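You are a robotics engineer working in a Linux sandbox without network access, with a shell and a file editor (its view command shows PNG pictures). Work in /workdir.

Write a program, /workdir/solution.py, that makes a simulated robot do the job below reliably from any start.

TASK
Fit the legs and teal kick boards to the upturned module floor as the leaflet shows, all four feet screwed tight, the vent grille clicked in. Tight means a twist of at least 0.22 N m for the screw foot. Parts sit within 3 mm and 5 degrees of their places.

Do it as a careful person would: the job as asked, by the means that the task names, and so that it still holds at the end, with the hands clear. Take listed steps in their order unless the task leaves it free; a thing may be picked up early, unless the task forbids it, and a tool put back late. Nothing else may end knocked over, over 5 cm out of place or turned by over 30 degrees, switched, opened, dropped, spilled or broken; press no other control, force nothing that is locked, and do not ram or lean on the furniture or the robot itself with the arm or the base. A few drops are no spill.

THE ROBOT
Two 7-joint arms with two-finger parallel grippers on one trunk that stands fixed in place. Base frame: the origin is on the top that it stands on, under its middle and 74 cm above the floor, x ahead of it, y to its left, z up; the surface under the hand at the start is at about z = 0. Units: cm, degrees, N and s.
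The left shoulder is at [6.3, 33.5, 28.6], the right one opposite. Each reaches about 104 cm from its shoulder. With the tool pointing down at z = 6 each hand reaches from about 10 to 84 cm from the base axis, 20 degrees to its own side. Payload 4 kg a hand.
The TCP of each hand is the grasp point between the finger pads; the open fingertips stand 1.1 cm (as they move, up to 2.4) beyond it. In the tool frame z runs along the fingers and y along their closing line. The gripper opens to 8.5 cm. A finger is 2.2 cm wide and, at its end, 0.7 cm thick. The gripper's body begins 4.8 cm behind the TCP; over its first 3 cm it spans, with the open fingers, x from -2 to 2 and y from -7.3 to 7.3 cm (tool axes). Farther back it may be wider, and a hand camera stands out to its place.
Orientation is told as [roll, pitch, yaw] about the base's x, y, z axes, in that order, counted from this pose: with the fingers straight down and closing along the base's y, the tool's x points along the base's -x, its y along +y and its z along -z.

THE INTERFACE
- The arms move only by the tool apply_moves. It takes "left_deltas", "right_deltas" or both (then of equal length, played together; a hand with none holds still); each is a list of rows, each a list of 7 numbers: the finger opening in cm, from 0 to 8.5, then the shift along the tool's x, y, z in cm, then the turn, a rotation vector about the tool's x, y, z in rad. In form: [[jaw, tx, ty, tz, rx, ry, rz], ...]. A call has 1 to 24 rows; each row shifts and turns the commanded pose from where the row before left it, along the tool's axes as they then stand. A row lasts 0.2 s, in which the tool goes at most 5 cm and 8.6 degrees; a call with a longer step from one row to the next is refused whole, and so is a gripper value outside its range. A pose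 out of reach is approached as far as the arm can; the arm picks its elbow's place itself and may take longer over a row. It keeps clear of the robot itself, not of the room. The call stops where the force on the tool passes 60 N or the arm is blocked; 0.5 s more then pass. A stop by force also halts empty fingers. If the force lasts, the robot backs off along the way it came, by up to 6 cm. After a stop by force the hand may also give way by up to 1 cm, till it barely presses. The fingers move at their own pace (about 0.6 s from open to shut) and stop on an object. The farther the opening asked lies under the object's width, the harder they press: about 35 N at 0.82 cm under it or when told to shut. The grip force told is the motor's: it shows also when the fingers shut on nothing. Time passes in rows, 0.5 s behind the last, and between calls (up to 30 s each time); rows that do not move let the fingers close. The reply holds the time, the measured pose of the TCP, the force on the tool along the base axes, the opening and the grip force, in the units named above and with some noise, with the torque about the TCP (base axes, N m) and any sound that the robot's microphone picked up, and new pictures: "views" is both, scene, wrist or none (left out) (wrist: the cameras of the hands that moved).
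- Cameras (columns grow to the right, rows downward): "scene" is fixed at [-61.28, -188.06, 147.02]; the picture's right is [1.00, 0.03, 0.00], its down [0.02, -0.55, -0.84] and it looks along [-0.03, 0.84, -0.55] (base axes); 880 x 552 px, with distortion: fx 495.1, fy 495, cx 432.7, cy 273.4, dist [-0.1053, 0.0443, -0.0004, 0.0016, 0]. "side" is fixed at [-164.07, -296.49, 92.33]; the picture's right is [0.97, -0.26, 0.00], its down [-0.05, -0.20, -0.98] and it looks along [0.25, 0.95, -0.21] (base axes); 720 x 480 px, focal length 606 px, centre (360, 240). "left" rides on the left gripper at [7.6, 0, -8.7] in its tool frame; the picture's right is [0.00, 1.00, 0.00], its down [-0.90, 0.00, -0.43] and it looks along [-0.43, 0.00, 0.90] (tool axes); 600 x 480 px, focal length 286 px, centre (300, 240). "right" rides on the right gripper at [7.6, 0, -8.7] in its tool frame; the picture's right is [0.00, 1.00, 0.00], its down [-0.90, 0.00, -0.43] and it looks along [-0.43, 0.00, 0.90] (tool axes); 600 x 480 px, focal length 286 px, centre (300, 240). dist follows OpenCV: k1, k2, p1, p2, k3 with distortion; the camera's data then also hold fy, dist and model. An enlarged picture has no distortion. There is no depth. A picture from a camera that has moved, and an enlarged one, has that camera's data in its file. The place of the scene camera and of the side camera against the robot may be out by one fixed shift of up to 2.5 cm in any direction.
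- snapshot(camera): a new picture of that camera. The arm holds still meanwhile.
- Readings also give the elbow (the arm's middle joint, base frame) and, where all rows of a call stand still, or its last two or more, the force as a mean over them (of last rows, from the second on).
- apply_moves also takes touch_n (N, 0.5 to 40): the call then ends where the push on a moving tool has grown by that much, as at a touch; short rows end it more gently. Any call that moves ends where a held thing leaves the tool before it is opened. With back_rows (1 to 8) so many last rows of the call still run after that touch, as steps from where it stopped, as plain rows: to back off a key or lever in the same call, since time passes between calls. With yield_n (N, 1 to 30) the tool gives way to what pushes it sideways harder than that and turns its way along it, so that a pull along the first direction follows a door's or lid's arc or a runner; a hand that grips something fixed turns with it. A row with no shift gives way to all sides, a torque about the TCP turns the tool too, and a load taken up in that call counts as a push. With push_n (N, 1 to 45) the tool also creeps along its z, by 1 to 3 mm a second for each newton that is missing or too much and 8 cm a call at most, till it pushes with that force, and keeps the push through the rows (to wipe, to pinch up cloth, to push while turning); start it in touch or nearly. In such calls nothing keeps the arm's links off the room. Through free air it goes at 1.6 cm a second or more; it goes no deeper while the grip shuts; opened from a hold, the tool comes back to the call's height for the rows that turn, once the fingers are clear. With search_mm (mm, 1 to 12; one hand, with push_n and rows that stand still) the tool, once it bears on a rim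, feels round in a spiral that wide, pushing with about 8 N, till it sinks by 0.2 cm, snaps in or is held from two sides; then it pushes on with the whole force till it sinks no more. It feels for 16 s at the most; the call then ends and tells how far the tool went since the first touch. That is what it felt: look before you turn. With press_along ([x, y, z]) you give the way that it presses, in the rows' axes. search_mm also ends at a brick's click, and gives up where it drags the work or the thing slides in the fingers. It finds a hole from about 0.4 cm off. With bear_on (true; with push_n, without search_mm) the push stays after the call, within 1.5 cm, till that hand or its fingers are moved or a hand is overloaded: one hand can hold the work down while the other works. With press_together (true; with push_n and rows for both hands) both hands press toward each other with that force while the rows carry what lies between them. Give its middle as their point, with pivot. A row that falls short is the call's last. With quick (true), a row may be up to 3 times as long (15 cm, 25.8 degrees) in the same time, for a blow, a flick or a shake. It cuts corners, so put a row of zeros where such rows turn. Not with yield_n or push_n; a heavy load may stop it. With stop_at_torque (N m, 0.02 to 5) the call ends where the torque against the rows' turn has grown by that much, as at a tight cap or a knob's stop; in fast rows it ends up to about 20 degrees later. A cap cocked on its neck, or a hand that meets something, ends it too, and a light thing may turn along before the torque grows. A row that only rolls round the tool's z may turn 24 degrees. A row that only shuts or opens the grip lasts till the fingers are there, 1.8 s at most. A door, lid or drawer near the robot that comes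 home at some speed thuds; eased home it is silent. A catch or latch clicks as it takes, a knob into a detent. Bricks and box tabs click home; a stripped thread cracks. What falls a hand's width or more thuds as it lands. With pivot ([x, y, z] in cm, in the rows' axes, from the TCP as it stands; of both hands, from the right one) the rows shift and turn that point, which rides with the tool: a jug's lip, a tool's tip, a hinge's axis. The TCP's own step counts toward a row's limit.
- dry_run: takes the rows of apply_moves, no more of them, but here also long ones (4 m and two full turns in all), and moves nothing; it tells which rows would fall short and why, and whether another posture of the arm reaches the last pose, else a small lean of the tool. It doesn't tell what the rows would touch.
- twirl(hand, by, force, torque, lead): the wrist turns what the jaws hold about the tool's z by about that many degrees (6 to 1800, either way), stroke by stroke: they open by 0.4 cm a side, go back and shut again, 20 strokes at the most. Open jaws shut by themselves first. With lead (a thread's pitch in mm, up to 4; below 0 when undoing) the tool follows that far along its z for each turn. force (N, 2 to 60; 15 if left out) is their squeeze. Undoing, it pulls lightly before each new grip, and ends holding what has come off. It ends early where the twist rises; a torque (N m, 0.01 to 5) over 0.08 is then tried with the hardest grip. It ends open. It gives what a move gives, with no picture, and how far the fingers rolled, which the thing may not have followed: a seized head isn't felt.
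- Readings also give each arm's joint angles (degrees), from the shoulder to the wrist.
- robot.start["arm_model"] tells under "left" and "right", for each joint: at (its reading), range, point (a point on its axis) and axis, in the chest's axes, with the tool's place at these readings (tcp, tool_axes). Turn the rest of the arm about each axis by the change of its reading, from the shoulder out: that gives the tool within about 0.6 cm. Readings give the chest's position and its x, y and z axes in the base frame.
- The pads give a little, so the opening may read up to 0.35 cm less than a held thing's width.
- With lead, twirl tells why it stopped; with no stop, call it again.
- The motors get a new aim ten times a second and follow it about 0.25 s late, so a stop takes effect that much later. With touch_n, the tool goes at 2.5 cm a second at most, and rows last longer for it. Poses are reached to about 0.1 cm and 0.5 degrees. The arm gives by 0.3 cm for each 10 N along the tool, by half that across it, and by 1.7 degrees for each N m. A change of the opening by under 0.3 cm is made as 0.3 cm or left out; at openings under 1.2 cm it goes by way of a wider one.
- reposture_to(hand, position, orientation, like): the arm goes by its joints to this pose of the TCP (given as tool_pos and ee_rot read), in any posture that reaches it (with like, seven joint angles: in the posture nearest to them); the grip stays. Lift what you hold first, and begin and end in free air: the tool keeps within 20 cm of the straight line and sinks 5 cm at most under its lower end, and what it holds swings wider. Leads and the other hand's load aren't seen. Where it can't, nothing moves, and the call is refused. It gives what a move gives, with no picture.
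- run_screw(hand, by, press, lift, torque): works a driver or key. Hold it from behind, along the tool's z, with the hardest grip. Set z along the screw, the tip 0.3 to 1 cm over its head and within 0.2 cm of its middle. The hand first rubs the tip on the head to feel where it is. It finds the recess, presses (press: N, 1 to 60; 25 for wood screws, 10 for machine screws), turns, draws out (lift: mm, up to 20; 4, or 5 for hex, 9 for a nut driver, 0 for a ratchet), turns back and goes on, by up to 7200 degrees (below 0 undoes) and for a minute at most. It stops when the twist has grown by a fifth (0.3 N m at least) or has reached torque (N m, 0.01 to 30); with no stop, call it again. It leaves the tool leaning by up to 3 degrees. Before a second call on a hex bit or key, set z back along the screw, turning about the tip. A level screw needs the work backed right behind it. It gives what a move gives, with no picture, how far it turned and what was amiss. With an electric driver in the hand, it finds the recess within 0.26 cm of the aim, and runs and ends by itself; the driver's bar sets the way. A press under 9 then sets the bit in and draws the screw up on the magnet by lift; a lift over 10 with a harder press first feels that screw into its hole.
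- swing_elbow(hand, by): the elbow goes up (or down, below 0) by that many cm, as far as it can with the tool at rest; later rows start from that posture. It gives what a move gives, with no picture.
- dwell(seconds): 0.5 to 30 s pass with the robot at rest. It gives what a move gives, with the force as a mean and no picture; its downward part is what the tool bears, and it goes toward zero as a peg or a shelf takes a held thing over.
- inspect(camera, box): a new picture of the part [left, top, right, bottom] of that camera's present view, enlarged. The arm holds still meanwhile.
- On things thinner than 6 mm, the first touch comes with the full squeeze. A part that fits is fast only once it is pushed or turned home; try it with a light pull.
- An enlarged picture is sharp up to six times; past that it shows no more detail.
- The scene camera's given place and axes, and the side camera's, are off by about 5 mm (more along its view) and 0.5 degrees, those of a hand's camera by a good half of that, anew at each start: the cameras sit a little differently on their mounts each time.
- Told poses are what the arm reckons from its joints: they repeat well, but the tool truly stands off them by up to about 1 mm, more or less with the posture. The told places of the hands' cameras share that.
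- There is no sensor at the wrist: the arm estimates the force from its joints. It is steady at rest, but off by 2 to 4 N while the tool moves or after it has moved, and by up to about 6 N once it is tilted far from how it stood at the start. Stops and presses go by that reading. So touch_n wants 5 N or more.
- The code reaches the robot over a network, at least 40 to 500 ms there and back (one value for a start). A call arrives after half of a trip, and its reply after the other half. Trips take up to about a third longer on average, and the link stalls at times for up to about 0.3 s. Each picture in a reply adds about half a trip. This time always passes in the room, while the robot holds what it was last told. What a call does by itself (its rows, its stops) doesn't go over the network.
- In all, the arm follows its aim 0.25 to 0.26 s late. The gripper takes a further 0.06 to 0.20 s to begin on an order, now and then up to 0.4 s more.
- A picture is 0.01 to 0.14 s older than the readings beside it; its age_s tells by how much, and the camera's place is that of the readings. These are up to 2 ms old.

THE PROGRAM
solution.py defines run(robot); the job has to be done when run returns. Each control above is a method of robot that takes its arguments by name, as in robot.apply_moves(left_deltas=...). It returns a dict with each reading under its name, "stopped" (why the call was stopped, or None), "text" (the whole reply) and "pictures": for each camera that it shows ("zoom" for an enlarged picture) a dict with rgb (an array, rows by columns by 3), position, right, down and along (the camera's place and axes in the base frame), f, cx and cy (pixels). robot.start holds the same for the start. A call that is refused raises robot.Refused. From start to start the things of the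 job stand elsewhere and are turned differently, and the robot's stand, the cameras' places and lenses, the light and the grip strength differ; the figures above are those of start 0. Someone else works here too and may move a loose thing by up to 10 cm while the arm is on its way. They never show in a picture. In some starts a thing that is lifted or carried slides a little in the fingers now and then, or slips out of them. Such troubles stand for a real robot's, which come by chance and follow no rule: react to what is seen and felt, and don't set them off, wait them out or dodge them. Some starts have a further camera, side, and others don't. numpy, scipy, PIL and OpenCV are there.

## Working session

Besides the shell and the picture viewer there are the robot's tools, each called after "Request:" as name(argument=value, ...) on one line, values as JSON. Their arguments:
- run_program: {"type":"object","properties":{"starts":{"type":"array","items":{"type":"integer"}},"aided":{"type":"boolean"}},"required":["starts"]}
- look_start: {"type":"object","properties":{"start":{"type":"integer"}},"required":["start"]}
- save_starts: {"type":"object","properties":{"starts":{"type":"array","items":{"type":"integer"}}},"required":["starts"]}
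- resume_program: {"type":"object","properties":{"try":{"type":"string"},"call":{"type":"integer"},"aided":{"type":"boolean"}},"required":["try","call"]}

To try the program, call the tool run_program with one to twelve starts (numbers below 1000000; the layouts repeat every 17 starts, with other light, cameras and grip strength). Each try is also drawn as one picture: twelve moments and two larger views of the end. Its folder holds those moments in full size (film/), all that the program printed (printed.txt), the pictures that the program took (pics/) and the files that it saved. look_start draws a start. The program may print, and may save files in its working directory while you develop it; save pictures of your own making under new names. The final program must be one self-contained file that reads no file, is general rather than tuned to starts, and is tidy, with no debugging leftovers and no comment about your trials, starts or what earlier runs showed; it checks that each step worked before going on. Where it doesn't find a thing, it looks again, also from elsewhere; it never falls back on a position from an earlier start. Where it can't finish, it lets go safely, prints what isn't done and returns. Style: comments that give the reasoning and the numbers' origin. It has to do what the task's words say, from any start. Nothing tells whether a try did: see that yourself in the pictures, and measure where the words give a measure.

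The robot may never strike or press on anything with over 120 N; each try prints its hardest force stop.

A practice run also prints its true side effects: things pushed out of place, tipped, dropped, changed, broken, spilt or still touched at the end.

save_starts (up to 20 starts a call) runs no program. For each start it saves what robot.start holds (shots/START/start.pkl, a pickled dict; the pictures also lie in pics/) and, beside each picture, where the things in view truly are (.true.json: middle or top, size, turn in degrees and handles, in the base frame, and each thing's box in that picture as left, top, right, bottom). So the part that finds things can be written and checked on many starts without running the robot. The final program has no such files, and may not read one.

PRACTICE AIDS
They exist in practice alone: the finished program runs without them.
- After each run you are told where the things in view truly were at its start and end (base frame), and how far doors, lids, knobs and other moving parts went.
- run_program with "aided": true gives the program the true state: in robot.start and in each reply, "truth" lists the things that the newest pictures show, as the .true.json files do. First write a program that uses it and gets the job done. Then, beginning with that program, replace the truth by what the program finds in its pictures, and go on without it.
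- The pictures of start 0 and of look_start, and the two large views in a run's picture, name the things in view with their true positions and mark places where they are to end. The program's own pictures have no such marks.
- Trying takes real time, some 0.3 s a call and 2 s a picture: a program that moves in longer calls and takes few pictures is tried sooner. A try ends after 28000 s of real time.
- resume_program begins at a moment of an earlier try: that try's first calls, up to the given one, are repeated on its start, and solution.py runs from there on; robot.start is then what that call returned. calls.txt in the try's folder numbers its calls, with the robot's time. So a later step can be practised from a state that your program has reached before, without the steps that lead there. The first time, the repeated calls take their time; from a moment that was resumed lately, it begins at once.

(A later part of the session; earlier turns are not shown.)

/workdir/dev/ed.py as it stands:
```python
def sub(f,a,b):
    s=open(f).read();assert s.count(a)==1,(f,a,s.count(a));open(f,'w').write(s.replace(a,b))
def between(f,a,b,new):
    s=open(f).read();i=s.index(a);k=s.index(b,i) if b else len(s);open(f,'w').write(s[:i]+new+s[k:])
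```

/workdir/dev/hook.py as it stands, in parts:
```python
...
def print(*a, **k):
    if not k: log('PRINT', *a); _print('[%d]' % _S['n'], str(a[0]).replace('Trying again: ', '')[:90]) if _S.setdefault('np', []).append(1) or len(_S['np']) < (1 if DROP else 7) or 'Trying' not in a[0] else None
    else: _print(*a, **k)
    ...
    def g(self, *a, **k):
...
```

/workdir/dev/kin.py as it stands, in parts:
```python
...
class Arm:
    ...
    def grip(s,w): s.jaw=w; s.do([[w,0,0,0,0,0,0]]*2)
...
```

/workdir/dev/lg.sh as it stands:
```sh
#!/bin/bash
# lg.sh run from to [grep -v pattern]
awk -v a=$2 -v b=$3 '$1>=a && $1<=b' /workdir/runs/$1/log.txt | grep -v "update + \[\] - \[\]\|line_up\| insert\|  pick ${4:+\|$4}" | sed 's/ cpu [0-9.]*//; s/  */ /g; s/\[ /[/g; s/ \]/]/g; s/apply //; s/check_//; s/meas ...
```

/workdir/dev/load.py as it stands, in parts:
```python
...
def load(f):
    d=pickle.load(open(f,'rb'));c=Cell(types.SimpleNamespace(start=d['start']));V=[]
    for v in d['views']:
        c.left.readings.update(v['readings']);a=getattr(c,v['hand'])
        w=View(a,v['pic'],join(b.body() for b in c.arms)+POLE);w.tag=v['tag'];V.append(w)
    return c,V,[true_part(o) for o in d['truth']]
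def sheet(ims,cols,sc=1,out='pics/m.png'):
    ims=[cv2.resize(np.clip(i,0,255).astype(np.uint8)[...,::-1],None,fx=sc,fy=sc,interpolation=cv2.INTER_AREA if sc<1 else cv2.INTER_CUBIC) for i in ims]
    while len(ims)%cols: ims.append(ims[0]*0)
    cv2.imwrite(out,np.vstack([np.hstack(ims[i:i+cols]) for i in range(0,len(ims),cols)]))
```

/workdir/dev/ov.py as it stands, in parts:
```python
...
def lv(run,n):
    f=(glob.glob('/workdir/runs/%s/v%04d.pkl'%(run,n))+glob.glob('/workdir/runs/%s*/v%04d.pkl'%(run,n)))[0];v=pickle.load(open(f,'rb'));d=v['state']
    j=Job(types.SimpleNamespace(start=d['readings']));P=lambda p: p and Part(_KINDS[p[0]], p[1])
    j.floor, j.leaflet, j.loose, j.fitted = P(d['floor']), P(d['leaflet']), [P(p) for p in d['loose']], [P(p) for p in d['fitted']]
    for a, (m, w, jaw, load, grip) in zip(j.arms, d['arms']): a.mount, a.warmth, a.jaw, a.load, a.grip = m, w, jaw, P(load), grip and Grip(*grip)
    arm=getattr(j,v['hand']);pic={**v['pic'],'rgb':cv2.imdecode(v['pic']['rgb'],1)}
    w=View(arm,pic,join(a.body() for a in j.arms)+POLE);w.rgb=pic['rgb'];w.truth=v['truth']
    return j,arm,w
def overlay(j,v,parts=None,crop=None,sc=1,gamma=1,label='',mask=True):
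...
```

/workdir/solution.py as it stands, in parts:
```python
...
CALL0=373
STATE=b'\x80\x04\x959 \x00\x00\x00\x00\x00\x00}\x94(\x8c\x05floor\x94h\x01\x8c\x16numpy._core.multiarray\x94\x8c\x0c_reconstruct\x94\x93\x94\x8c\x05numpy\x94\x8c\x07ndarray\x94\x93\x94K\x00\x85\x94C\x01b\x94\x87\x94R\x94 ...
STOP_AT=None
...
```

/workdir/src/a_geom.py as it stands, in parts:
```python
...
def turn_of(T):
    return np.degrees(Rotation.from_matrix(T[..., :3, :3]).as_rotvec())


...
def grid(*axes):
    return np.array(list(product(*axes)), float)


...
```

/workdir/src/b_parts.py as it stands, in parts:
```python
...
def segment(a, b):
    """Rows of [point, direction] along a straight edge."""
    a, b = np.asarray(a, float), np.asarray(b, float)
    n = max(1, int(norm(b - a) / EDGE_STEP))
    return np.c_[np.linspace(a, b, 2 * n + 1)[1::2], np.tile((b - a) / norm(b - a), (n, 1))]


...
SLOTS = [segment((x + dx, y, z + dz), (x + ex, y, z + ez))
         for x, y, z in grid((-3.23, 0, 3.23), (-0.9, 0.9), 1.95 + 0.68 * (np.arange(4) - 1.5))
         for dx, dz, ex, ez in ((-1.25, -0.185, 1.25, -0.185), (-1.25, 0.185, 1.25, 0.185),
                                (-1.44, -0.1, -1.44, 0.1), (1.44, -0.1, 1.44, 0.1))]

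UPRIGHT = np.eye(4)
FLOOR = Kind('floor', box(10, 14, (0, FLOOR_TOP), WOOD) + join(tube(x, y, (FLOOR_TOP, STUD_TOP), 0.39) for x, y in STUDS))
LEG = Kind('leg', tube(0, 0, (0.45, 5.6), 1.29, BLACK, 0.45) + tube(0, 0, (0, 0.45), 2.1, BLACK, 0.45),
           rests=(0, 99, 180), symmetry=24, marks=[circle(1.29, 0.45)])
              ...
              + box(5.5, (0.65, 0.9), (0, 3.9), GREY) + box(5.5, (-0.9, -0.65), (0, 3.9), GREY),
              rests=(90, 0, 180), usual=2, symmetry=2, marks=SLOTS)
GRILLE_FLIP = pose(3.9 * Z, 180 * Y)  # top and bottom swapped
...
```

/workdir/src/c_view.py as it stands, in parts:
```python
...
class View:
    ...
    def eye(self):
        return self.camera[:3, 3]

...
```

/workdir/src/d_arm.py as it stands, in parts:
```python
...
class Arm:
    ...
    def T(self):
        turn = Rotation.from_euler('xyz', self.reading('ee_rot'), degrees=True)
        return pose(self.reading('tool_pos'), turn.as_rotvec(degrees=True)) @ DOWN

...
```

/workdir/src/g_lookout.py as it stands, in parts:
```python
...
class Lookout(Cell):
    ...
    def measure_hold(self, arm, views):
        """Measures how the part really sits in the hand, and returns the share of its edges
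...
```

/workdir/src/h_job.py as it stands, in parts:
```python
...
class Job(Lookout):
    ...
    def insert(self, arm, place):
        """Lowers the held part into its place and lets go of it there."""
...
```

```bash
cd /workdir; W=150 dev/lg.sh 037_start306 400 580 travel | sed 's/the force on the tool changed by as much as was asked.*//; s/(left hand)//; s/(right hand)//'
```

```text
402 0s === fit_part grille
404 1646s hold m 0.67 d [-0. 0.05 0.03] [0.18 -0.48 -0.27] at [23.11 -4.96 12.53]
408 1651s hold m 0.70 d [-0.06 -0.01 0.09] [-0.07 -0.8 -0.08] at [23.18 -4.88 10.12]
408 1651s floor m 0.51 [0.02 0.02 0.19]
410 1654s hold m 0.83 d [-0.1 0.01 0.13] [0.02 -1.08 0.09] at [23.14 -4.87 10.11]
410 1654s floor m 0.51 [-0.01 0. 0.05]
413 1658s hold m 0.86 d [-0.05 -0. 0.08] [0.01 -0.56 0.04] at [23.16 -4.92 10.2]
413 1658s floor m 0.52 [0.02 -0.03 0.01]
420 1668s . l 7 {'touch_n': 12.0} [23.13 -4.04 11.17] F [0.2 -0.2 1.] w 1.79 
421 1670s . l 3 {'touch_n': 12.0} [23.26 -3.42 11.15] F [0.5 -0.5 0.3] w 1.79 
422 1671s . l 4 {'touch_n': 12.0} [23.13 -3.94 10.56] F [-0.8 -1.5 1.5] w 1.79 
423 1673s . l 4 {'touch_n': 12.0} [23.15 -3.91 10.01] F [-0.6 4.3 9.3] w 1.79 
424 1675s . l 10 {'touch_n': 8.0} [23.21 -3.97 9.35] F [0.7 1.3 4.3] w 1.79 stopped in row 6 : the force on the tool changed by as much as 
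425 1677s . l 7 {'touch_n': 8.0} [23.19 -3.98 9.33] F [-0.3 3.4 4.1] w 1.79 stopped in row 3 : the force on the tool changed by as much as 
426 1685s . l 2 {'push_n': 8.0, 'search_mm': 3} [22.96 -3.9 9.22] F [1.4 0.3 2.4] w 1.79 stopped in row 2 : it sank and bears again, or is 
427 1687s . l 7 {'touch_n': 8.0} [23.01 -3.88 9.19] F [1. 0. 2.2] w 1.79 stopped in row 3 : the force on the tool changed by as much as was
428 1688s . l 7 {'touch_n': 8.0} [23. -3.89 9.19] F [1.5 0.1 1.8] w 1.79 stopped in row 4 : the force on the tool changed by as much as was
429 1689s hold m 0.66 d [0.1 -0.05 0.07] [-0.05 1.89 -0.61] at [23.05 -4.89 7.1]
430 1691s PRINT Trying again: the grille did not go in.
432 1694s hold m 0.66 d [-0.04 0. 0.05] [-0.09 0.7 -0.19] at [23.13 -5.01 12.49]
436 1699s hold m 0.70 d [-0.02 -0.01 -0.01] [0.09 0.09 0.02] at [23.16 -5.05 10.27]
436 1699s floor m 0.54 [0.02 0.03 -0.06]
443 1709s . l 7 {'touch_n': 12.0} [23.2 -3.92 11.22] F [0.4 -1.3 -0.4] w 1.79 
444 1710s . l 2 {'touch_n': 12.0} [23.09 -3.46 11.21] F [0.3 -3. -0.1] w 1.79 
445 1712s . l 3 {'touch_n': 12.0} [23.19 -3.96 10.78] F [0.1 -1.5 1.5] w 1.79 
446 1713s . l 4 {'touch_n': 12.0} [23.19 -4.13 9.95] F [-0.7 1. 6.] w 1.79 
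447 1715s . l 9 {'touch_n': 8.0} [23.14 -4.14 9.58] F [-0.6 -1.5 2.5] w 1.79 stopped in row 4 : the force on the tool changed by as much as
448 1717s . l 7 {'touch_n': 8.0} [23.15 -4.17 9.49] F [-2.1 -1.3 1.4] w 1.79 stopped in row 3 : the force on the tool changed by as much as
449 1728s . l 2 {'push_n': 8.0, 'search_mm': 3} [23.42 -3.98 9.07] F [-0.8 -1.7 1.9] w 1.79 stopped in row 2 : it sank and bears again, or 
450 1730s . l 6 {'touch_n': 8.0} [23.39 -3.99 9.02] F [-0.1 -1.4 2.8] w 1.79 stopped in row 4 : the force on the tool changed by as much as
451 1731s . l 5 {'touch_n': 8.0} [23.38 -4.07 8.99] F [0. -1.6 2.7] w 1.79 stopped in row 3 : the force on the tool changed by as much as w
452 1732s hold m 0.68 d [-0.03 -0.03 0.04] [-0.2 1.1 -0.33] at [23.37 -4.87 6.81]
453 1734s PRINT Trying again: the grille did not go in.
455 1737s hold m 0.64 d [-0.1 0.01 0.04] [-0.13 0.92 -0.04] at [23.09 -4.83 12.49]
459 1742s hold m 0.66 d [-0.01 -0.01 0.] [-0.1 0.32 0.03] at [23.2 -4.96 10.17]
459 1742s floor m 0.54 [0.01 -0.05 -0.23]
464 1750s . l 7 {'touch_n': 12.0} [23.13 -4.26 11.37] F [-0.8 -1.7 1.5] w 1.79 
465 1751s . l 3 {'touch_n': 12.0} [23.19 -3.69 11.42] F [-1.1 0.3 1.8] w 1.79 
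466 1753s . l 4 {'touch_n': 12.0} [23.14 -4.14 10.81] F [0.6 -1.2 1.7] w 1.79 
467 1754s . l 4 {'touch_n': 12.0} [23.16 -4.39 9.98] F [0.1 -1.7 2.2] w 1.79 
468 1756s . l 9 {'touch_n': 8.0} [23.16 -4.43 9.4] F [1.1 -1.5 0.8] w 1.79 stopped in row 6 : the force on the tool changed by as much as w
469 1758s . l 6 {'touch_n': 8.0} [23.21 -4.45 9.33] F [0.3 -1.2 0.8] w 1.79 stopped in row 4 : the force on the tool changed by as much as 
470 1762s . l 2 {'push_n': 8.0, 'search_mm': 3} [23.17 -4.3 8.51] F [-1.5 1. 1.7] w 1.79 stopped in row 2 : it sank and bears again, or is 
471 1764s . l 3 {'touch_n': 8.0} [23.2 -4.34 8.51] F [-1.3 1. 1.3] w 1.79 stopped in row 3 : the force on the tool changed by as much as wa
472 1765s . l 3 {'touch_n': 8.0} [23.2 -4.32 8.5] F [-1.2 1.3 0.9] w 1.79 stopped in row 3 : the force on the tool changed by as much as wa
473 1766s hold m 0.59 d [-0.44 0.02 -0.3] [0.23 11.23 0.27] at [23.23 -4.69 6.54]
474 1768s click left grille
480 1777s . l 10 {'touch_n': 8.0} [23.13 -4.9 12.05] F [-1.4 -0.4 1.4] w 0.0 stopped in row 5 : the force on the tool changed by as much as
481 1780s . l 24 {'touch_n': 20} [23.13 -4.91 12.04] F [-1.3 -0.5 1.3] w 0.0 stopped in row 9 : the force on the tool changed by as much as
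483 1783s PRINT Trying again: the grille did not click in.
491 1811s recognise grille [23.2 -5. 7.7] 3 (array([23.17, -5.36, 7.33]), array([0.36, 0.01, 0.93]))
491 1811s choose [23.17 -5.36 7.33] right grip [0. 0. 3.64] [0. 0. -1.] q [67. 35. 108. -10. 57. -16.]
495 1835s confirm 0.89 [0.02 -0.04 -0.]
497 1839s . r 9 {'touch_n': 10.0} [23.23 -4.81 8.92] F [-2.9 1.5 0.1] w 3.8 
500 1843s hold m 0.70 d [-0.31 0.05 1.19] [0. 4.75 0.06] at [23.26 -6.15 14.29]
502 1846s hold m 0.65 d [0.04 -0. 0.05] [0.17 -1.18 0.01] at [23.18 -4.91 12.53]
506 1851s hold m 0.67 d [-0.01 0. 0.03] [0.01 -0.31 0.02] at [23.21 -5.07 10.24]
506 1851s floor m 0.57 [0.01 -0.08 0.12]
510 1858s . r 7 {'touch_n': 12.0} [23.05 -4.81 12.21] F [-1.5 -0.6 -1.1] w 1.79 
511 1859s . r 3 {'touch_n': 12.0} [23.14 -5.4 12.12] F [-2.9 1.5 -1.5] w 1.79 
512 1861s . r 4 {'touch_n': 12.0} [23.19 -4.82 11.41] F [-3. -0.7 -1.1] w 1.79 
513 1863s . r 4 {'touch_n': 12.0} [23.14 -4.57 11.01] F [-2.7 -3.6 6.3] w 1.79 
514 1866s . r 10 {'touch_n': 8.0} [23.15 -4.59 8.93] F [-2.9 0. 1.] w 1.79 stopped in row 10 : the force on the tool changed by as much as
515 1867s . r 2 {'touch_n': 8.0} [23.15 -4.59 8.97] F [-2. -1.6 0.7] w 1.79 stopped in row 2 : the force on the tool changed by as much as
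516 1869s hold m 0.51 d [-0.06 -0. -0.04] [-0.02 -0.17 0.22] at [23.2 -5.09 6.07]
517 1870s click right grille
523 1879s . r 10 {'touch_n': 8.0} [23.14 -5.11 12.] F [-2.6 0.3 0.3] w 0.0 stopped in row 5 : the force on the tool changed by as much as 
524 1881s . r 24 {'touch_n': 20} [23.24 -5.04 12.02] F [-2.3 0.8 -0.3] w 0.0 stopped in row 8 : the force on the tool changed by as much a
526 1884s PRINT Trying again: the grille did not click in.
533 1902s recognise grille [23.2 -5.1 7.6] 3 (array([23.12, -4.67, 7.34]), array([0.36, -0. , 0.93]))
533 1902s choose [23.12 -4.67 7.34] left grip [0. 0. 3.64] [0. 0. -1.] q [-71. 44. 89. 7. 68. 15.]
536 1920s confirm 0.88 [0.05 0.16 -0.]
538 1924s . l 9 {'touch_n': 10.0} [23.2 -5.16 8.86] F [-2.6 -0.8 2.2] w 3.76 
541 1928s hold m 0.86 d [-0.01 0.03 -0.05] [-0.07 0.08 -0.46] at [23.09 -4.57 15.39]
543 1932s hold m 0.75 d [-0.06 0. 0.06] [-0.15 -0.61 0.07] at [23.21 -4.92 12.46]
547 1936s hold m 0.76 d [-0.05 0. 0.06] [0.05 -0.55 0.21] at [23.25 -5.03 10.16]
547 1936s floor m 0.46 [0.01 0.1 -0.18]
554 1946s . l 7 {'touch_n': 12.0} [23.26 -4.86 10.84] F [0.6 -0.1 0.7] w 1.79 
555 1947s . l 2 {'touch_n': 12.0} [23.23 -4.38 11.] F [-0.6 -0.5 0.4] w 1.79 
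556 1949s . l 4 {'touch_n': 12.0} [23.22 -4.81 10.26] F [-1.2 -2.4 0.] w 1.79 
557 1951s . l 4 {'touch_n': 12.0} [23.25 -4.99 9.46] F [-0.1 1.9 2.3] w 1.79 
558 1954s . l 9 {'touch_n': 8.0} [23.19 -5.06 7.5] F [-0.5 4.9 5.6] w 1.79 
559 1955s hold m 0.88 d [-0.06 -0.01 0.09] [0.01 -0.62 0.09] at [23.16 -4.9 5.66]
560 1957s click left grille
566 1966s . l 11 {'touch_n': 8.0} [23.19 -4.97 10.1] F [0.7 -1.4 2.1] w 0.0 
567 1969s . l 14 {'touch_n': 20} [23.22 -4.96 10.1] F [0.4 -0.8 1.7] w 0.0 stopped in row 9 : the force on the tool changed by as much as w
568 1973s . l 14 {'touch_n': 30} [23.28 -4.94 10.] F [-0.7 -0.7 1.7] w 0.0 stopped in row 14 : the force on the tool changed by as much as 
572 1978s floor m 0.67 [-0.03 -0.07 0.27]
572 1978s in_place grille True [0.01 0.03 -0.1 1.08]
573 1983s PRINT Done: legs, kick boards, feet and grille are fitted.
573 1983s END
```

```bash
cd /workdir; head -40 dev/ov.py; python dev/ov.py 037_start306 413 429 473 506 516 547 cols=3
```

```text
exec(open('/workdir/dev/load.py').read())
_KINDS = {k.name: k for k in (*KIT, FLOOR, LEAFLET)}
def lv(run,n):
    f=(glob.glob('/workdir/runs/%s/v%04d.pkl'%(run,n))+glob.glob('/workdir/runs/%s*/v%04d.pkl'%(run,n)))[0];v=pickle.load(open(f,'rb'));d=v['state']
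    j=Job(types.SimpleNamespace(start=d['readings']));P=lambda p: p and Part(_KINDS[p[0]], p[1])
    j.floor, j.leaflet, j.loose, j.fitted = P(d['floor']), P(d['leaflet']), [P(p) for p in d['loose']], [P(p) for p in d['fitted']]
    for a, (m, w, jaw, load, grip) in zip(j.arms, d['arms']): a.mount, a.warmth, a.jaw, a.load, a.grip = m, w, jaw, P(load), grip and Grip(*grip)
    arm=getattr(j,v['hand']);pic={**v['pic'],'rgb':cv2.imdecode(v['pic']['rgb'],1)}
    w=View(arm,pic,join(a.body() for a in j.arms)+POLE);w.rgb=pic['rgb'];w.truth=v['truth']
    return j,arm,w
def overlay(j,v,parts=None,crop=None,sc=1,gamma=1,label='',mask=True):
    im=(255*(v.rgb/255.)**gamma).astype(np.uint8);x0,y0,x1,y1=crop or (0,0,600,480)
    im=cv2.resize(im[y0:y1,x0:x1],None,fx=sc,fy=sc,interpolation=cv2.INTER_CUBIC)
    if mask:
        m=cv2.resize(v.free[y0:y1,x0:x1].astype(np.uint8),im.shape[1::-1],interpolation=cv2.INTER_NEAREST)
        cv2.drawContours(im,cv2.findContours(m,cv2.RETR_LIST,cv2.CHAIN_APPROX_NONE)[0],-1,(0,0,255),1)
    for p in (parts if parts is not None else [p for p in [j.floor]+j.parts() if p]):
        try: e=Edges(p,v,j.screens(p))
        except Exception: continue
        col=(255,0,0) if p in (j.left.load,j.right.load) else (255,255,0) if p in j.loose else (0,255,0)
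        for x,y in (e.pixels-[x0,y0]+.5)*sc-.5: cv2.circle(im,(int(round(x)),int(round(y))),1 if sc>1 else 0,col,-1)
    cv2.putText(im,label,(3,13),0,.45,(255,255,0),1)
    return im
if __name__=='__main__' and sys.argv[0].endswith('ov.py'):
    kw=dict(a.split('=') for a in sys.argv[2:] if '=' in a);ims=[]
    for n in [a for a in sys.argv[2:] if '=' not in a]:
        run=sys.argv[1]
        if ':' in n: run,n=run+n.split(':')[0],n.split(':')[1]
        j,arm,v=lv(run,int(n))
        ims.append(overlay(j,v,[] if kw.get('bare') else None,crop=eval(kw.get('crop','None')),sc=float(kw.get('sc',1)),gamma=float(kw.get('g',1)),label=run[-8:]+' '+n,mask=not kw.get('bare')))
    sheet(ims,int(kw.get('cols',2)))
```

View /workdir/pics/m.png

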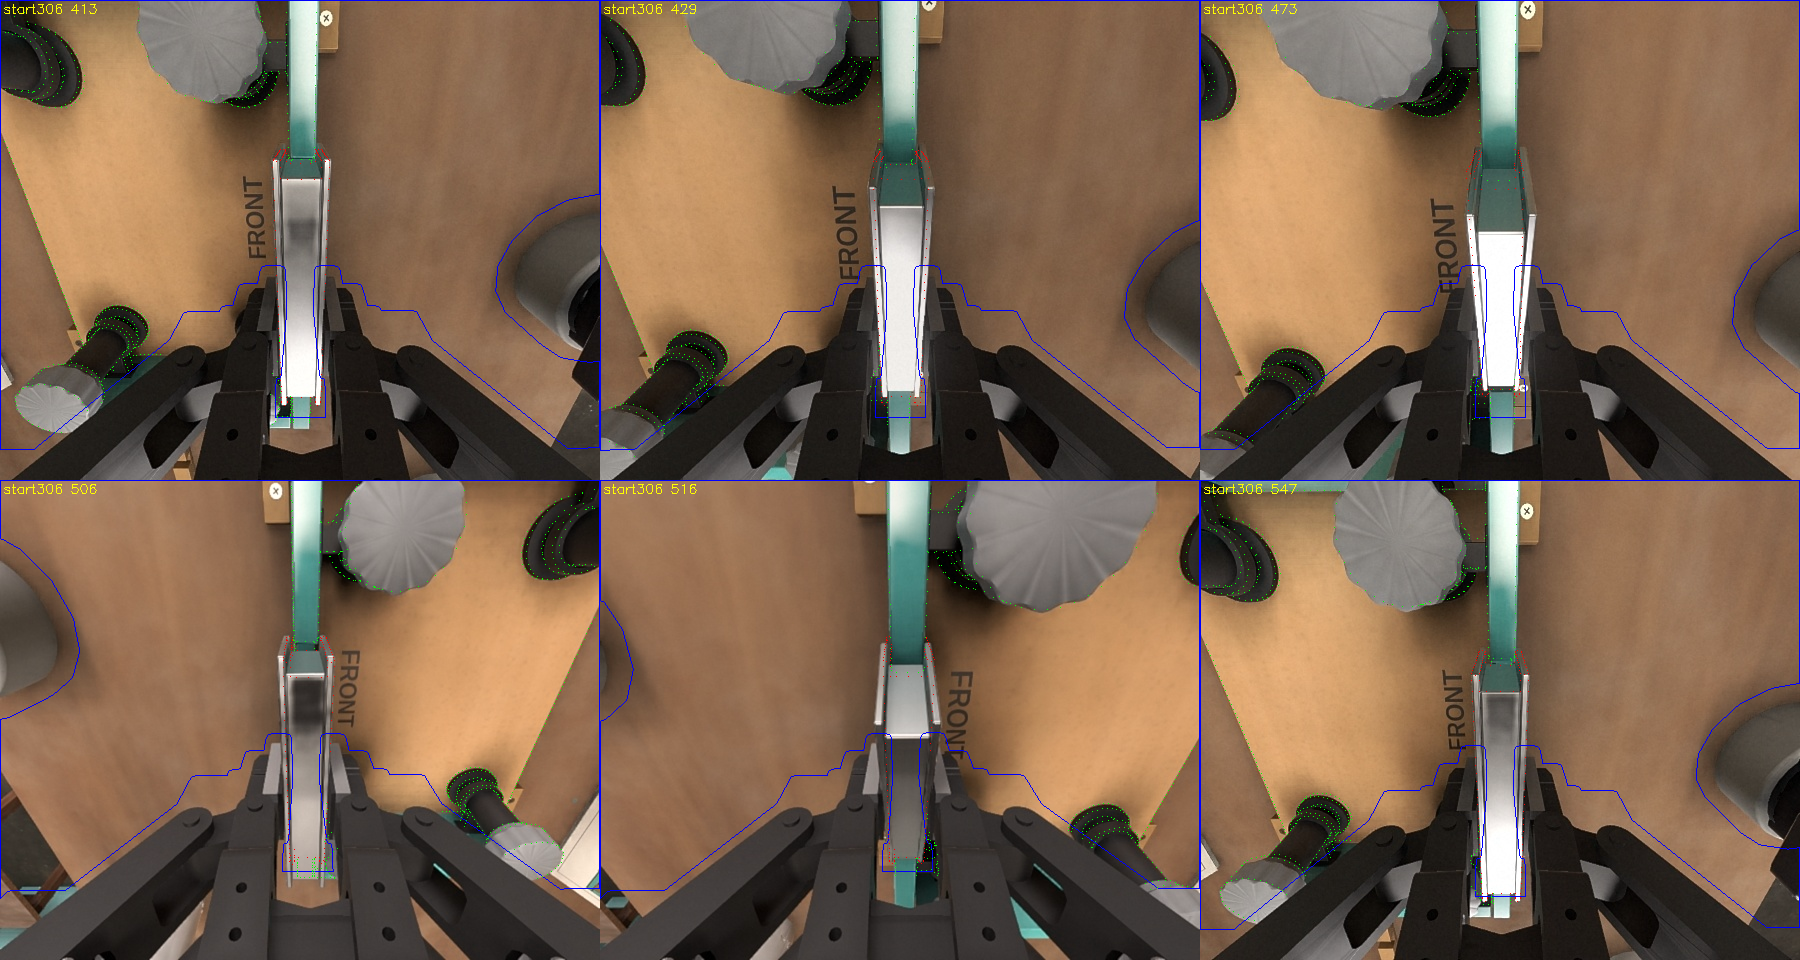

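```bash
cd /workdir; python dev/ov.py 037_start306 413 436 459 506 547 559 cols=6 crop=255,130,355,430 sc=3.3; sed -n 1,260p src/c_view.py
```

```text
# ---------------------------------------------------------------------------- pictures

CAMERA = np.array([7.65, 0, -8.65])  # in the tool frame, as told


class View:
    """One picture from a hand's camera, with the robot as it stood."""

    def __init__(self, arm, picture, robot_solids):
        self.arm = arm
        u, _, vt = np.linalg.svd(np.array([picture['right'], picture['down'], picture['along']]).T)
        # The place comes from the tool's reading, so that what is seen and what is
        # commanded share one frame.
        self.told = pose(apply(arm.T, CAMERA[None])[0])
        self.told[:3, :3] = u @ vt
        self.f, self.centre = picture['f'], np.array([picture['cx'], picture['cy']]) - 0.5
        self.image = cv2.GaussianBlur(np.asarray(picture['rgb'], np.float32), (0, 0), 0.8)
        self.size = np.array(self.image.shape[1::-1])
        self.robot_solids = robot_solids[robot_solids.distance(self.eye[None])[:, 0] > 0.5]  # all but the camera itself
        self.free = ~self.mask(self.robot_solids, 4)
        # Ratios of colours hardly change with light and shade. In log(red / blue) the bench
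        # lies about 0.5 above all that is black, grey or white, whatever the colour cast,
        # and in log(green / red) teal lies about 0.45 above them.
        red, green, blue = np.moveaxis(np.log(self.image + 6), 2, 0)
        self.warm = red - blue
        if arm.warmth is None:
            arm.warmth = np.percentile(self.warm[self.free & (self.warm > 0.28)], 40)
        self.thing = np.clip((arm.warmth - 0.12 - self.warm) / 0.16, 0, 1)
        self.teal = np.clip((green - red - 0.1) / 0.15, 0, 1)
        self.plain = self.thing * (1 - self.teal)
        # A board that mirrors the lamp turns white, over twice as bright as the wood.
        self.grey = self.image.mean(axis=2)
        glare = self.thing * (self.grey > 1.8 * np.average(self.grey, weights=1.001 - self.thing))
        self.fields = {TEAL: np.maximum(self.teal, glare), BLACK: self.plain * (1 - glare), GREY: self.plain}

    @property
    def camera(self):
        return self.told @ self.arm.mount

    @property
    def eye(self):
        return self.camera[:3, 3]

    def pixels(self, points):
        q = apply(inv(self.camera), points)
        return q[..., :2] / np.maximum(q[..., 2:], 0.05) * self.f + self.centre

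    def cast(self, pixels, height):
        """Where the rays through these pixels meet a level plane."""
        rays = np.c_[(pixels - self.centre) / self.f, np.ones(len(pixels))] @ self.camera[:3, :3].T
        return self.eye + rays * (height - self.eye[2]) / np.minimum(rays[:, 2:], -1e-3)

    def shows(self, pixels, border=4):
        return ((pixels > border) & (pixels < self.size - 1 - border)).all(axis=-1)

    def mask(self, solids, widen=0):
        """The pixels that these solids cover. Rings are left open."""
        mask = np.zeros(self.size[::-1], np.uint8)
        for corners, bore in zip(solids.corners(), solids.bore):
            depth = apply(inv(self.camera), corners)[:, 2]
            front, back = corners[depth > 1], corners[depth <= 1]
            if len(front) == 0:
                continue
            share = ((depth[depth > 1, None] - 1) / (depth[depth > 1, None] - depth[None, depth <= 1]))[..., None]
            cut = (front[:, None] + share * (back[None] - front[:, None])).reshape(-1, 3)
            outline = np.round(16 * self.pixels(np.vstack([front, cut]))).astype(np.int32)
            if bore > 1 and len(back) == 0:
                width = max(1, int(0.8 * self.f / depth.mean()))
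                cv2.polylines(mask, [(outline[:16] + outline[16:]) // 2], True, 1, width, shift=4)
            else:
                cv2.fillConvexPoly(mask, cv2.convexHull(outline), 1, shift=4)
        return widened(mask, widen)


def lookup(field, pixels):
    x, y = np.moveaxis(np.rint(pixels).astype(int), -1, 0)
    return field[np.clip(y, 0, field.shape[0] - 1), np.clip(x, 0, field.shape[1] - 1)]


def widened(mask, by):
    """The mask grown by so many pixels, or shrunk if below zero."""
    kernel = cv2.getStructuringElement(cv2.MORPH_ELLIPSE, (2 * abs(by) + 1,) * 2)
    return (cv2.dilate if by > 0 else cv2.erode)(mask.astype(np.uint8), kernel) > 0


# ----------------------------------------------------------------------- fitting edges

TRIALS = np.vstack([np.zeros(6), np.random.default_rng(0).uniform(-1, 1, (2500, 6))])


class Edges:
    """The edges of a part that one view should show, and the contrast found across them."""

    def __init__(self, part, view, screens):
        edges = moved_edges(part.T, part.kind.edges(apply(inv(part.T), view.eye[None])[0]))
        edges = edges[view.shows(view.pixels(edges[:, :3]))]
        keep = ~join([part.solids, view.robot_solids, *screens]).hide(edges[:, :3], view.eye)
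        self.view, self.points, self.pixels = view, edges[keep, :3], view.pixels(edges[keep, :3])
        along = view.pixels(self.points + EDGE_STEP * edges[keep, 3:]) - self.pixels
        length = norm(along, axis=1) + 1e-9
        self.along = along / length[:, None]
        self.across = self.along[:, ::-1] * [-1, 1]
        self.weight = np.minimum(length / 5, 1)  # points closer than 5 px tell the same
        # How many pixels an edge shifts across itself for each cm that its point moves.
        depth = apply(inv(view.camera), self.points)[:, 2:]
        slope = np.c_[self.across * view.f, -(self.across * (self.pixels - view.centre)).sum(axis=1)] / depth
        self.slope = slope @ view.camera[:3, :3].T

    def shifts(self, frame):
        """Pixels per cm along, and per degree about, the axes of this frame."""
        R = frame[:3, :3]
        return np.c_[self.slope @ R, np.radians(np.cross(self.points - frame[:3, 3], self.slope)) @ R]

    def contrast(self, offsets):
        """The change of colour per pixel at these evenly spaced offsets across each edge."""
        at = self.pixels[:, None] + offsets[:, None] * self.across[:, None]
        colours = [sum(cv2.remap(self.view.image, np.float32(at + (side * self.across + t * self.along)[:, None]), None,
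                                 cv2.INTER_LINEAR, borderMode=cv2.BORDER_REPLICATE) for t in (-1.5, 0, 1.5)) / 3
                   for side in (-0.5, 0.5)]
        return norm(colours[1] - colours[0], axis=2)

    def nearest(self, reach):
        """The offset of the best edge within reach, and how far to trust it (0 to 1)."""
        offsets = steps(reach + 0.5, 0.5)
        c = self.contrast(offsets)
        peaks = c[:, 1:-1] * (c[:, 1:-1] >= c[:, 2:]) * (c[:, 1:-1] > c[:, :-2])
        j = (peaks * np.exp(-(offsets[1:-1] / reach) ** 2)).argmax(axis=1)
        before, top, after = (c[np.arange(len(c)), j + k] for k in range(3))
        between = 0.5 * (before - after) / np.minimum(before - 2 * top + after, -1e-6)
        # Grain and noise give up to 2 grey levels per pixel.
        return (offsets[j + 1] + np.clip(between, -1, 1) * (offsets[1] - offsets[0]),
                np.clip((peaks.max(axis=1) > 0) * (top - 2) / 8, 0, 1))


def seen_edges(parts, views, screens):
    found = (Edges(part, view, [*screens, *(p.solids for p in parts if p is not part)])
             for part in parts for view in views)
    return [edges for edges in found if len(edges.points) > 3]


def fit(parts, views, play, axes=UPRIGHT, screens=(), calibrate=False):
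    """Moves the parts, as one rigid body, to where their edges lie on those in the views.
    play tells how far they may be off: cm along and degrees about the given axes. With
    calibrate, the cameras' mounts are fitted too. Returns the share of edges that match."""
    play = np.maximum(np.array(play, float), 0.004)
    frame = pose(np.mean([part.middle for part in parts], axis=0))
    frame[:3, :3] = axes[:3, :3]
    arms = list({view.arm.name: view.arm for view in views}.values()) if calibrate else []

    def move(twist):
        D = frame @ pose(twist[:3], twist[3:6]) @ inv(frame)
        for part in parts:
            part.T = D @ part.T
        for k, arm in enumerate(arms, 1):
            arm.mount = arm.mount @ pose(*twist[6 * k:6 * k + 6].reshape(2, 3))

    # First try many poses, in a shrinking range: following the nearest edge would lock on
    # to a parallel one.
    total, span = np.zeros(6 + 6 * len(arms)), play
    for _ in range(0 if calibrate else 3):
        score, widest = np.zeros(len(TRIALS)), 0
        for edges in seen_edges(parts, views, screens):
            shifts = edges.shifts(frame) @ (TRIALS * span).T
            reach = int(min(np.abs(shifts).max(), 80)) + 2
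            c = edges.contrast(np.arange(-reach, reach + 1.0))
            c = cv2.GaussianBlur(c / (c + 8), (0, 1), max(0.7, reach / 14))
            index = np.clip(np.rint(shifts).astype(int) + reach, 0, 2 * reach)
            score += edges.weight @ np.take_along_axis(c, index, axis=1)
            widest = max(widest, reach)
        twist = span * TRIALS[(score * (1 - 0.03 * (TRIALS ** 2).mean(axis=1))).argmax()]
        move(np.r_[twist, total[6:] * 0])
        total[:6] += twist
        span = span / 3
        if widest < 12:
            break

    # Then least squares, with outliers weighted down. The mounts are off by about 3 mm and 0.3 degrees.
    spread = np.r_[play / 2, [0.3] * 6 * len(arms)]
    match = 0.0
    for reach in (7, 5, 3, 2, 2) if calibrate else (3, 2, 2):
        found = seen_edges(parts, views, screens)
        if not found:
            return 0.0
        J = np.vstack([np.hstack([e.shifts(frame)] + [-e.shifts(e.view.camera) * (e.view.arm is arm) for arm in arms])
                       for e in found])
        offsets, trust = np.hstack([e.nearest(reach) for e in found])
        weight = np.hstack([e.weight for e in found])
        twist = np.zeros(len(total))
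        for _ in range(5):
            w = weight * trust / (1 + ((offsets - J @ twist) / (0.3 * reach)) ** 2)
            twist = np.linalg.solve(J.T * w @ J + np.diag(spread ** -2), J.T @ (w * offsets) - total / spread ** 2)
        move(twist)
        total += twist
        match = np.average((np.abs(offsets - J @ twist) < 1) * (trust > 0.15), weights=weight)
    return match


def evidence(part, views, screens):
    """How much of the part's edges is found within 2 px, the depth of a foot's flutes. Unlike
    a share, this does not favour a pose that hides the faint edges."""
    found = ((edges.weight, *edges.nearest(3)) for edges in seen_edges([part], views, screens))
    return sum(weight @ ((np.abs(offsets) < 2) & (trust > 0.15)) for weight, offsets, trust in found)


# ---------------------------------------------------------------------- finding things

def cover(poses, points, views, fields, signs=1.0):
    """For each pose, how well the points fall on the views' fields. Points with a negative
    sign should miss them. Views count as far as they show the points."""
    total, count = np.zeros(len(poses)), np.full(len(poses), len(points) / 4)
    moved = apply(poses, points)
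    for view, field in zip(views, fields):
        pixels = view.pixels(moved)
        valid = view.shows(pixels) & lookup(view.free, pixels)
        total += (lookup(field, pixels) * valid * signs).sum(axis=1)
        count += valid.sum(axis=1)
    return total / count


def best_cover(poses, *what):
    scores = cover(poses, *what)
    return poses[scores.argmax()], scores.max()


def level_poses(x, y, yaw):
    trials = grid(x, y, [0], [0], [0], yaw)
    return pose(trials[:, :3], trials[:, 3:])


def find_floor(views):
    """The floor is a smooth panel with a sharp outline, lying about square before the robot."""
    outline = FLOOR.fixed_edges[np.isclose(FLOOR.fixed_edges[:, 2], FLOOR_TOP), :3][::5]
    fields = []
    for view in views:
        slope = norm(np.dstack(np.gradient(view.image, axis=(0, 1))), axis=2)
        fields.append(cv2.GaussianBlur(slope / (slope + 6), (0, 0), 2.5))
    T, _ = best_cover(level_poses(32 + steps(10, 0.7), steps(40, 0.7), steps(6, 3)),
                      np.vstack([outline, outline * [0.82, 0.87, 1]]), views, fields, np.repeat([1, -1], len(outline)))
    floor = Part(FLOOR, T)
    # One view at a time, since the cameras are not calibrated yet.
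    if max(fit([Part(FLOOR, T)], [view], (1, 1, 0.4, 1, 1, 3)) * (share_seen(floor, view) > 0.6) for view in views) > 0.5:
        return floor


def find_leaflet(floor, views):
    """The leaflet's white margin, against the wood before and beside it."""
    def border(inset):
        rise = np.linspace(0.08, 0.6, 10)
        low = [(-9.65 + 0.34 * inset if inset > 0 else -9.65 + inset, y, max(0, inset)) for y in steps(20, 2)]
        return np.array(low + [(-9.65 * (1 - t), side * (21 - inset), 26.5 * t) for t in rise for side in (-1, 1)])
    T, score = best_cover(level_poses(60 + steps(10, 0.7), floor.T[1, 3] + steps(20, 0.7), steps(12, 2)),
                          np.vstack([border(0.7), border(-0.7)]), views,
                          [cv2.GaussianBlur(view.plain, (0, 0), 3) for view in views], np.repeat([1, -1], len(border(1))))
    if score > 0.2:
        return Part(LEAFLET, T)


def share_seen(part, view, screens=()):
```

View /workdir/pics/m.png

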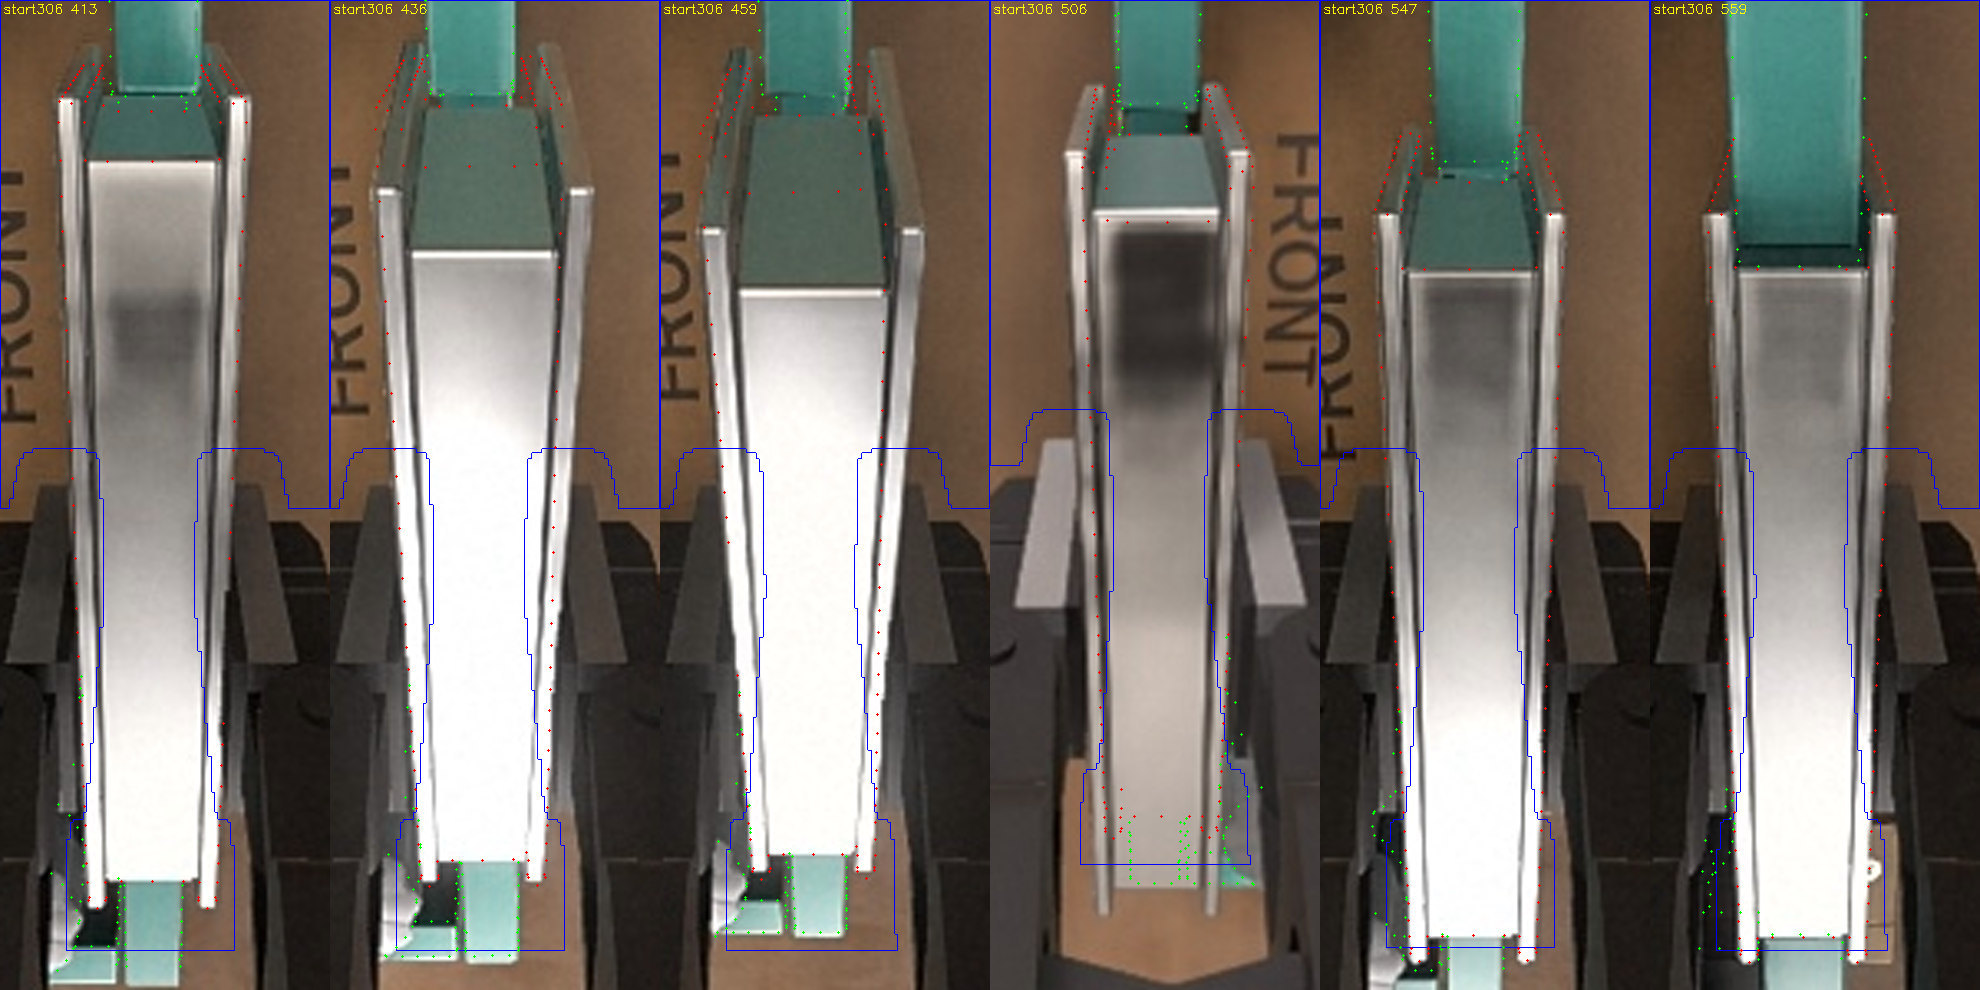

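```bash
cd /workdir; cat dev/load.py; nproc; cat > dev/gd.py <<'P'
# list the views in which a hand looks at the grille it holds
import sys,re,glob,pickle
out=[]
for f in sorted(glob.glob('/workdir/runs/0[23]*/v*.pkl')):
    run=f.split('/')[-2]
    if run<'022': continue
    v=pickle.load(open(f,'rb'));d=v['state'];a=d['arms'][v['hand']=='right']
    if a[3] and a[3][0]=='grille': out.append((run,int(f[-8:-4]),round(float(a[4][0][2,2]),2),round(a[4][1],1)))
pickle.dump(out,open('/workdir/dev/gviews.pkl','wb'))
import collections
print(len(out),collections.Counter((round(o[2]),o[3]) for o in out),collections.Counter(o[0][:3] for o in out))
P
python dev/gd.py
```

```text
import pickle,types,glob,sys,time,os
exec(''.join(open(f).read() for f in sorted(glob.glob('/workdir/src/*.py'))))
np.set_printoptions(precision=2,suppress=True,linewidth=170)
RUNS=sorted(glob.glob('/workdir/runs/*/survey.pkl'))
def true_part(o):
    n=o['name'];c=np.array(o['centre'],float);R=spin(Z,o['yaw'])
    if n.endswith('leg'): return Part(LEG,pose(c-2.8*Z))
    if n.endswith('foot'): return Part(FOOT,pose(c-1.1*Z))
    if n.startswith('short'): return Part(SHORT,pose(c)@R@pose((0,-2.5,-2.9)))
    if n.startswith('long'): return Part(LONG,pose(c)@R@pose((0,-2.3,-2.9)))
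    if n.endswith('grille'): return Part(GRILLE,pose(c)@R@spin(X,o['tilt'])@pose((0,0,-1.95)))
    if n.endswith('floor'): return Part(FLOOR,pose(c*[1,1,0])@R@spin(Z,90))
    if n.endswith('leaflet'): return Part(LEAFLET,pose(c*[1,1,0])@R@spin(Z,90))
def load(f):
    d=pickle.load(open(f,'rb'));c=Cell(types.SimpleNamespace(start=d['start']));V=[]
    for v in d['views']:
        c.left.readings.update(v['readings']);a=getattr(c,v['hand'])
        w=View(a,v['pic'],join(b.body() for b in c.arms)+POLE);w.tag=v['tag'];V.append(w)
    return c,V,[true_part(o) for o in d['truth']]
def sheet(ims,cols,sc=1,out='pics/m.png'):
    ims=[cv2.resize(np.clip(i,0,255).astype(np.uint8)[...,::-1],None,fx=sc,fy=sc,interpolation=cv2.INTER_AREA if sc<1 else cv2.INTER_CUBIC) for i in ims]
    while len(ims)%cols: ims.append(ims[0]*0)
    cv2.imwrite(out,np.vstack([np.hstack(ims[i:i+cols]) for i in range(0,len(ims),cols)]))
2
169 Counter({(-1, 1.8): 129, (0, 3.9): 36, (1, 1.8): 4}) Counter({'035': 95, '023': 25, '037': 19, '028': 10, '036': 8, '033': 6, '034': 6})
```

```bash
cd /workdir; python - <<'P'
import sys; sys.path.insert(0,'dev')
from ed import *
sub('src/b_parts.py','''
UPRIGHT = np.eye(4)
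''','''# Held upright it is seen lengthwise, and only its short end edges tell how it is tilted. They
# count several times over, or the long ones would outvote them.
ENDS = [segment((x, -0.55, z), (x, 0.55, z)) for x, z in grid((-4.95, 4.95), (0.45, 3.9))] * 8

UPRIGHT = np.eye(4)
''')
sub('src/b_parts.py','marks=SLOTS)','marks=SLOTS + ENDS)')
P
cat > dev/gt.py <<'P'
import sys
_a=sys.argv[1:];sys.argv=['x'];__name__='x'
exec(open('/workdir/dev/ov.py').read())
G=[g for g in pickle.load(open('/workdir/dev/gviews.pkl','rb')) if g[2]<-0.7]
kw=dict(a.split('=') for a in _a)
G=G[int(kw.get('a',0)):int(kw.get('b',999)):int(kw.get('s',1))]
if 'only' in kw: G=[g for g in G if g[0].startswith(kw['only'])]
ims=[]
for run,n,_,_ in G:
    j,arm,v=lv(run,n);T0=arm.load.T=arm.T@arm.grip.hold
    m=j.measure_hold(arm,[v]);D=inv(T0)@arm.load.T;T1=arm.load.T
    m2=j.measure_hold(arm,[v]);D2=inv(T1)@arm.load.T
    print(run,n,'m %.2f'%m,D[:3,3],'%.1f'%turn_of(D)[1],'| again %.2f'%m2,D2[:3,3],'%.1f'%turn_of(D2)[1])
    arm.load.T=T1
    ims.append(overlay(j,v,[arm.load],crop=(265,110,335,440),sc=2.2,label=run[:3]+run[9:]+' %d'%n,mask=False))
sheet(ims,int(kw.get('cols',13)))
P
time python dev/gt.py only=037
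```

```text
037_start306 404 m 0.77 [-0.03  0.05  0.04] 0.1 | again 0.72 [-0.01  0.    0.01] 0.0
037_start306 408 m 0.82 [-0.06 -0.    0.08] 0.7 | again 0.84 [-0.01 -0.01  0.01] 0.1
037_start306 410 m 0.78 [-0.14  0.01  0.17] 1.4 | again 0.79 [-0.01 -0.    0.01] 0.1
037_start306 413 m 0.74 [-0.04 -0.01  0.03] 0.3 | again 0.69 [-0.21  0.    0.23] 1.9
037_start306 429 m 0.64 [-0.1  -0.04  0.18] 9.8 | again 0.64 [-0.06 -0.01  0.05] 0.3
037_start306 432 m 0.66 [ 0.03  0.   -0.07] 0.7 | again 0.64 [-0.01  0.01  0.01] 0.3
037_start306 436 m 0.65 [-0.13  0.    0.1 ] -0.6 | again 0.65 [-0.01  0.    0.01] 0.1
037_start306 452 m 0.76 [-0.16  0.02  0.55] 11.2 | again 0.78 [-0.01 -0.01  0.01] 0.0
037_start306 455 m 0.65 [ 0.07  0.01 -0.04] 1.0 | again 0.65 [-0.    0.01  0.01] 0.2
037_start306 459 m 0.76 [ 0.35  0.02 -0.54] -12.3 | again 0.75 [0. 0. 0.] 0.0
037_start306 473 m 0.73 [ 0.05  0.03 -0.41] -7.3 | again 0.72 [ 0.01  0.   -0.01] -0.1
037_start306 500 m 0.78 [ 0.05 -0.09 -0.04] -0.3 | again 0.75 [ 0.01 -0.   -0.04] 0.0
037_start306 502 m 0.79 [ 1.63 -0.02 -0.32] -18.0 | again 0.72 [ 0.   -0.05  0.03] -0.1
037_start306 506 m 0.68 [ 0.03  0.   -0.03] -0.3 | again 0.67 [ 0.01  0.   -0.02] 0.0
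037_start306 516 m 0.68 [-0.95  0.03 -0.2 ] 28.5 | again 0.66 [0.02 0.01 0.01] -0.1
037_start306 541 m 0.89 [-0.03  0.03  0.1 ] 0.4 | again 0.89 [-0.01  0.01  0.01] 0.0
037_start306 543 m 0.82 [-0.01  0.01  0.03] 0.0 | again 0.83 [-0.   -0.01  0.  ] 0.0
037_start306 547 m 0.83 [-0.07  0.    0.08] 0.5 | again 0.83 [ 0.01  0.   -0.  ] -0.0
037_start306 559 m 0.91 [ 0.09 -0.01 -0.09] -0.6 | again 0.92 [ 0.05 -0.   -0.05] -0.4
real	0m16.113s
user	0m28.880s
sys	0m0.575s
```

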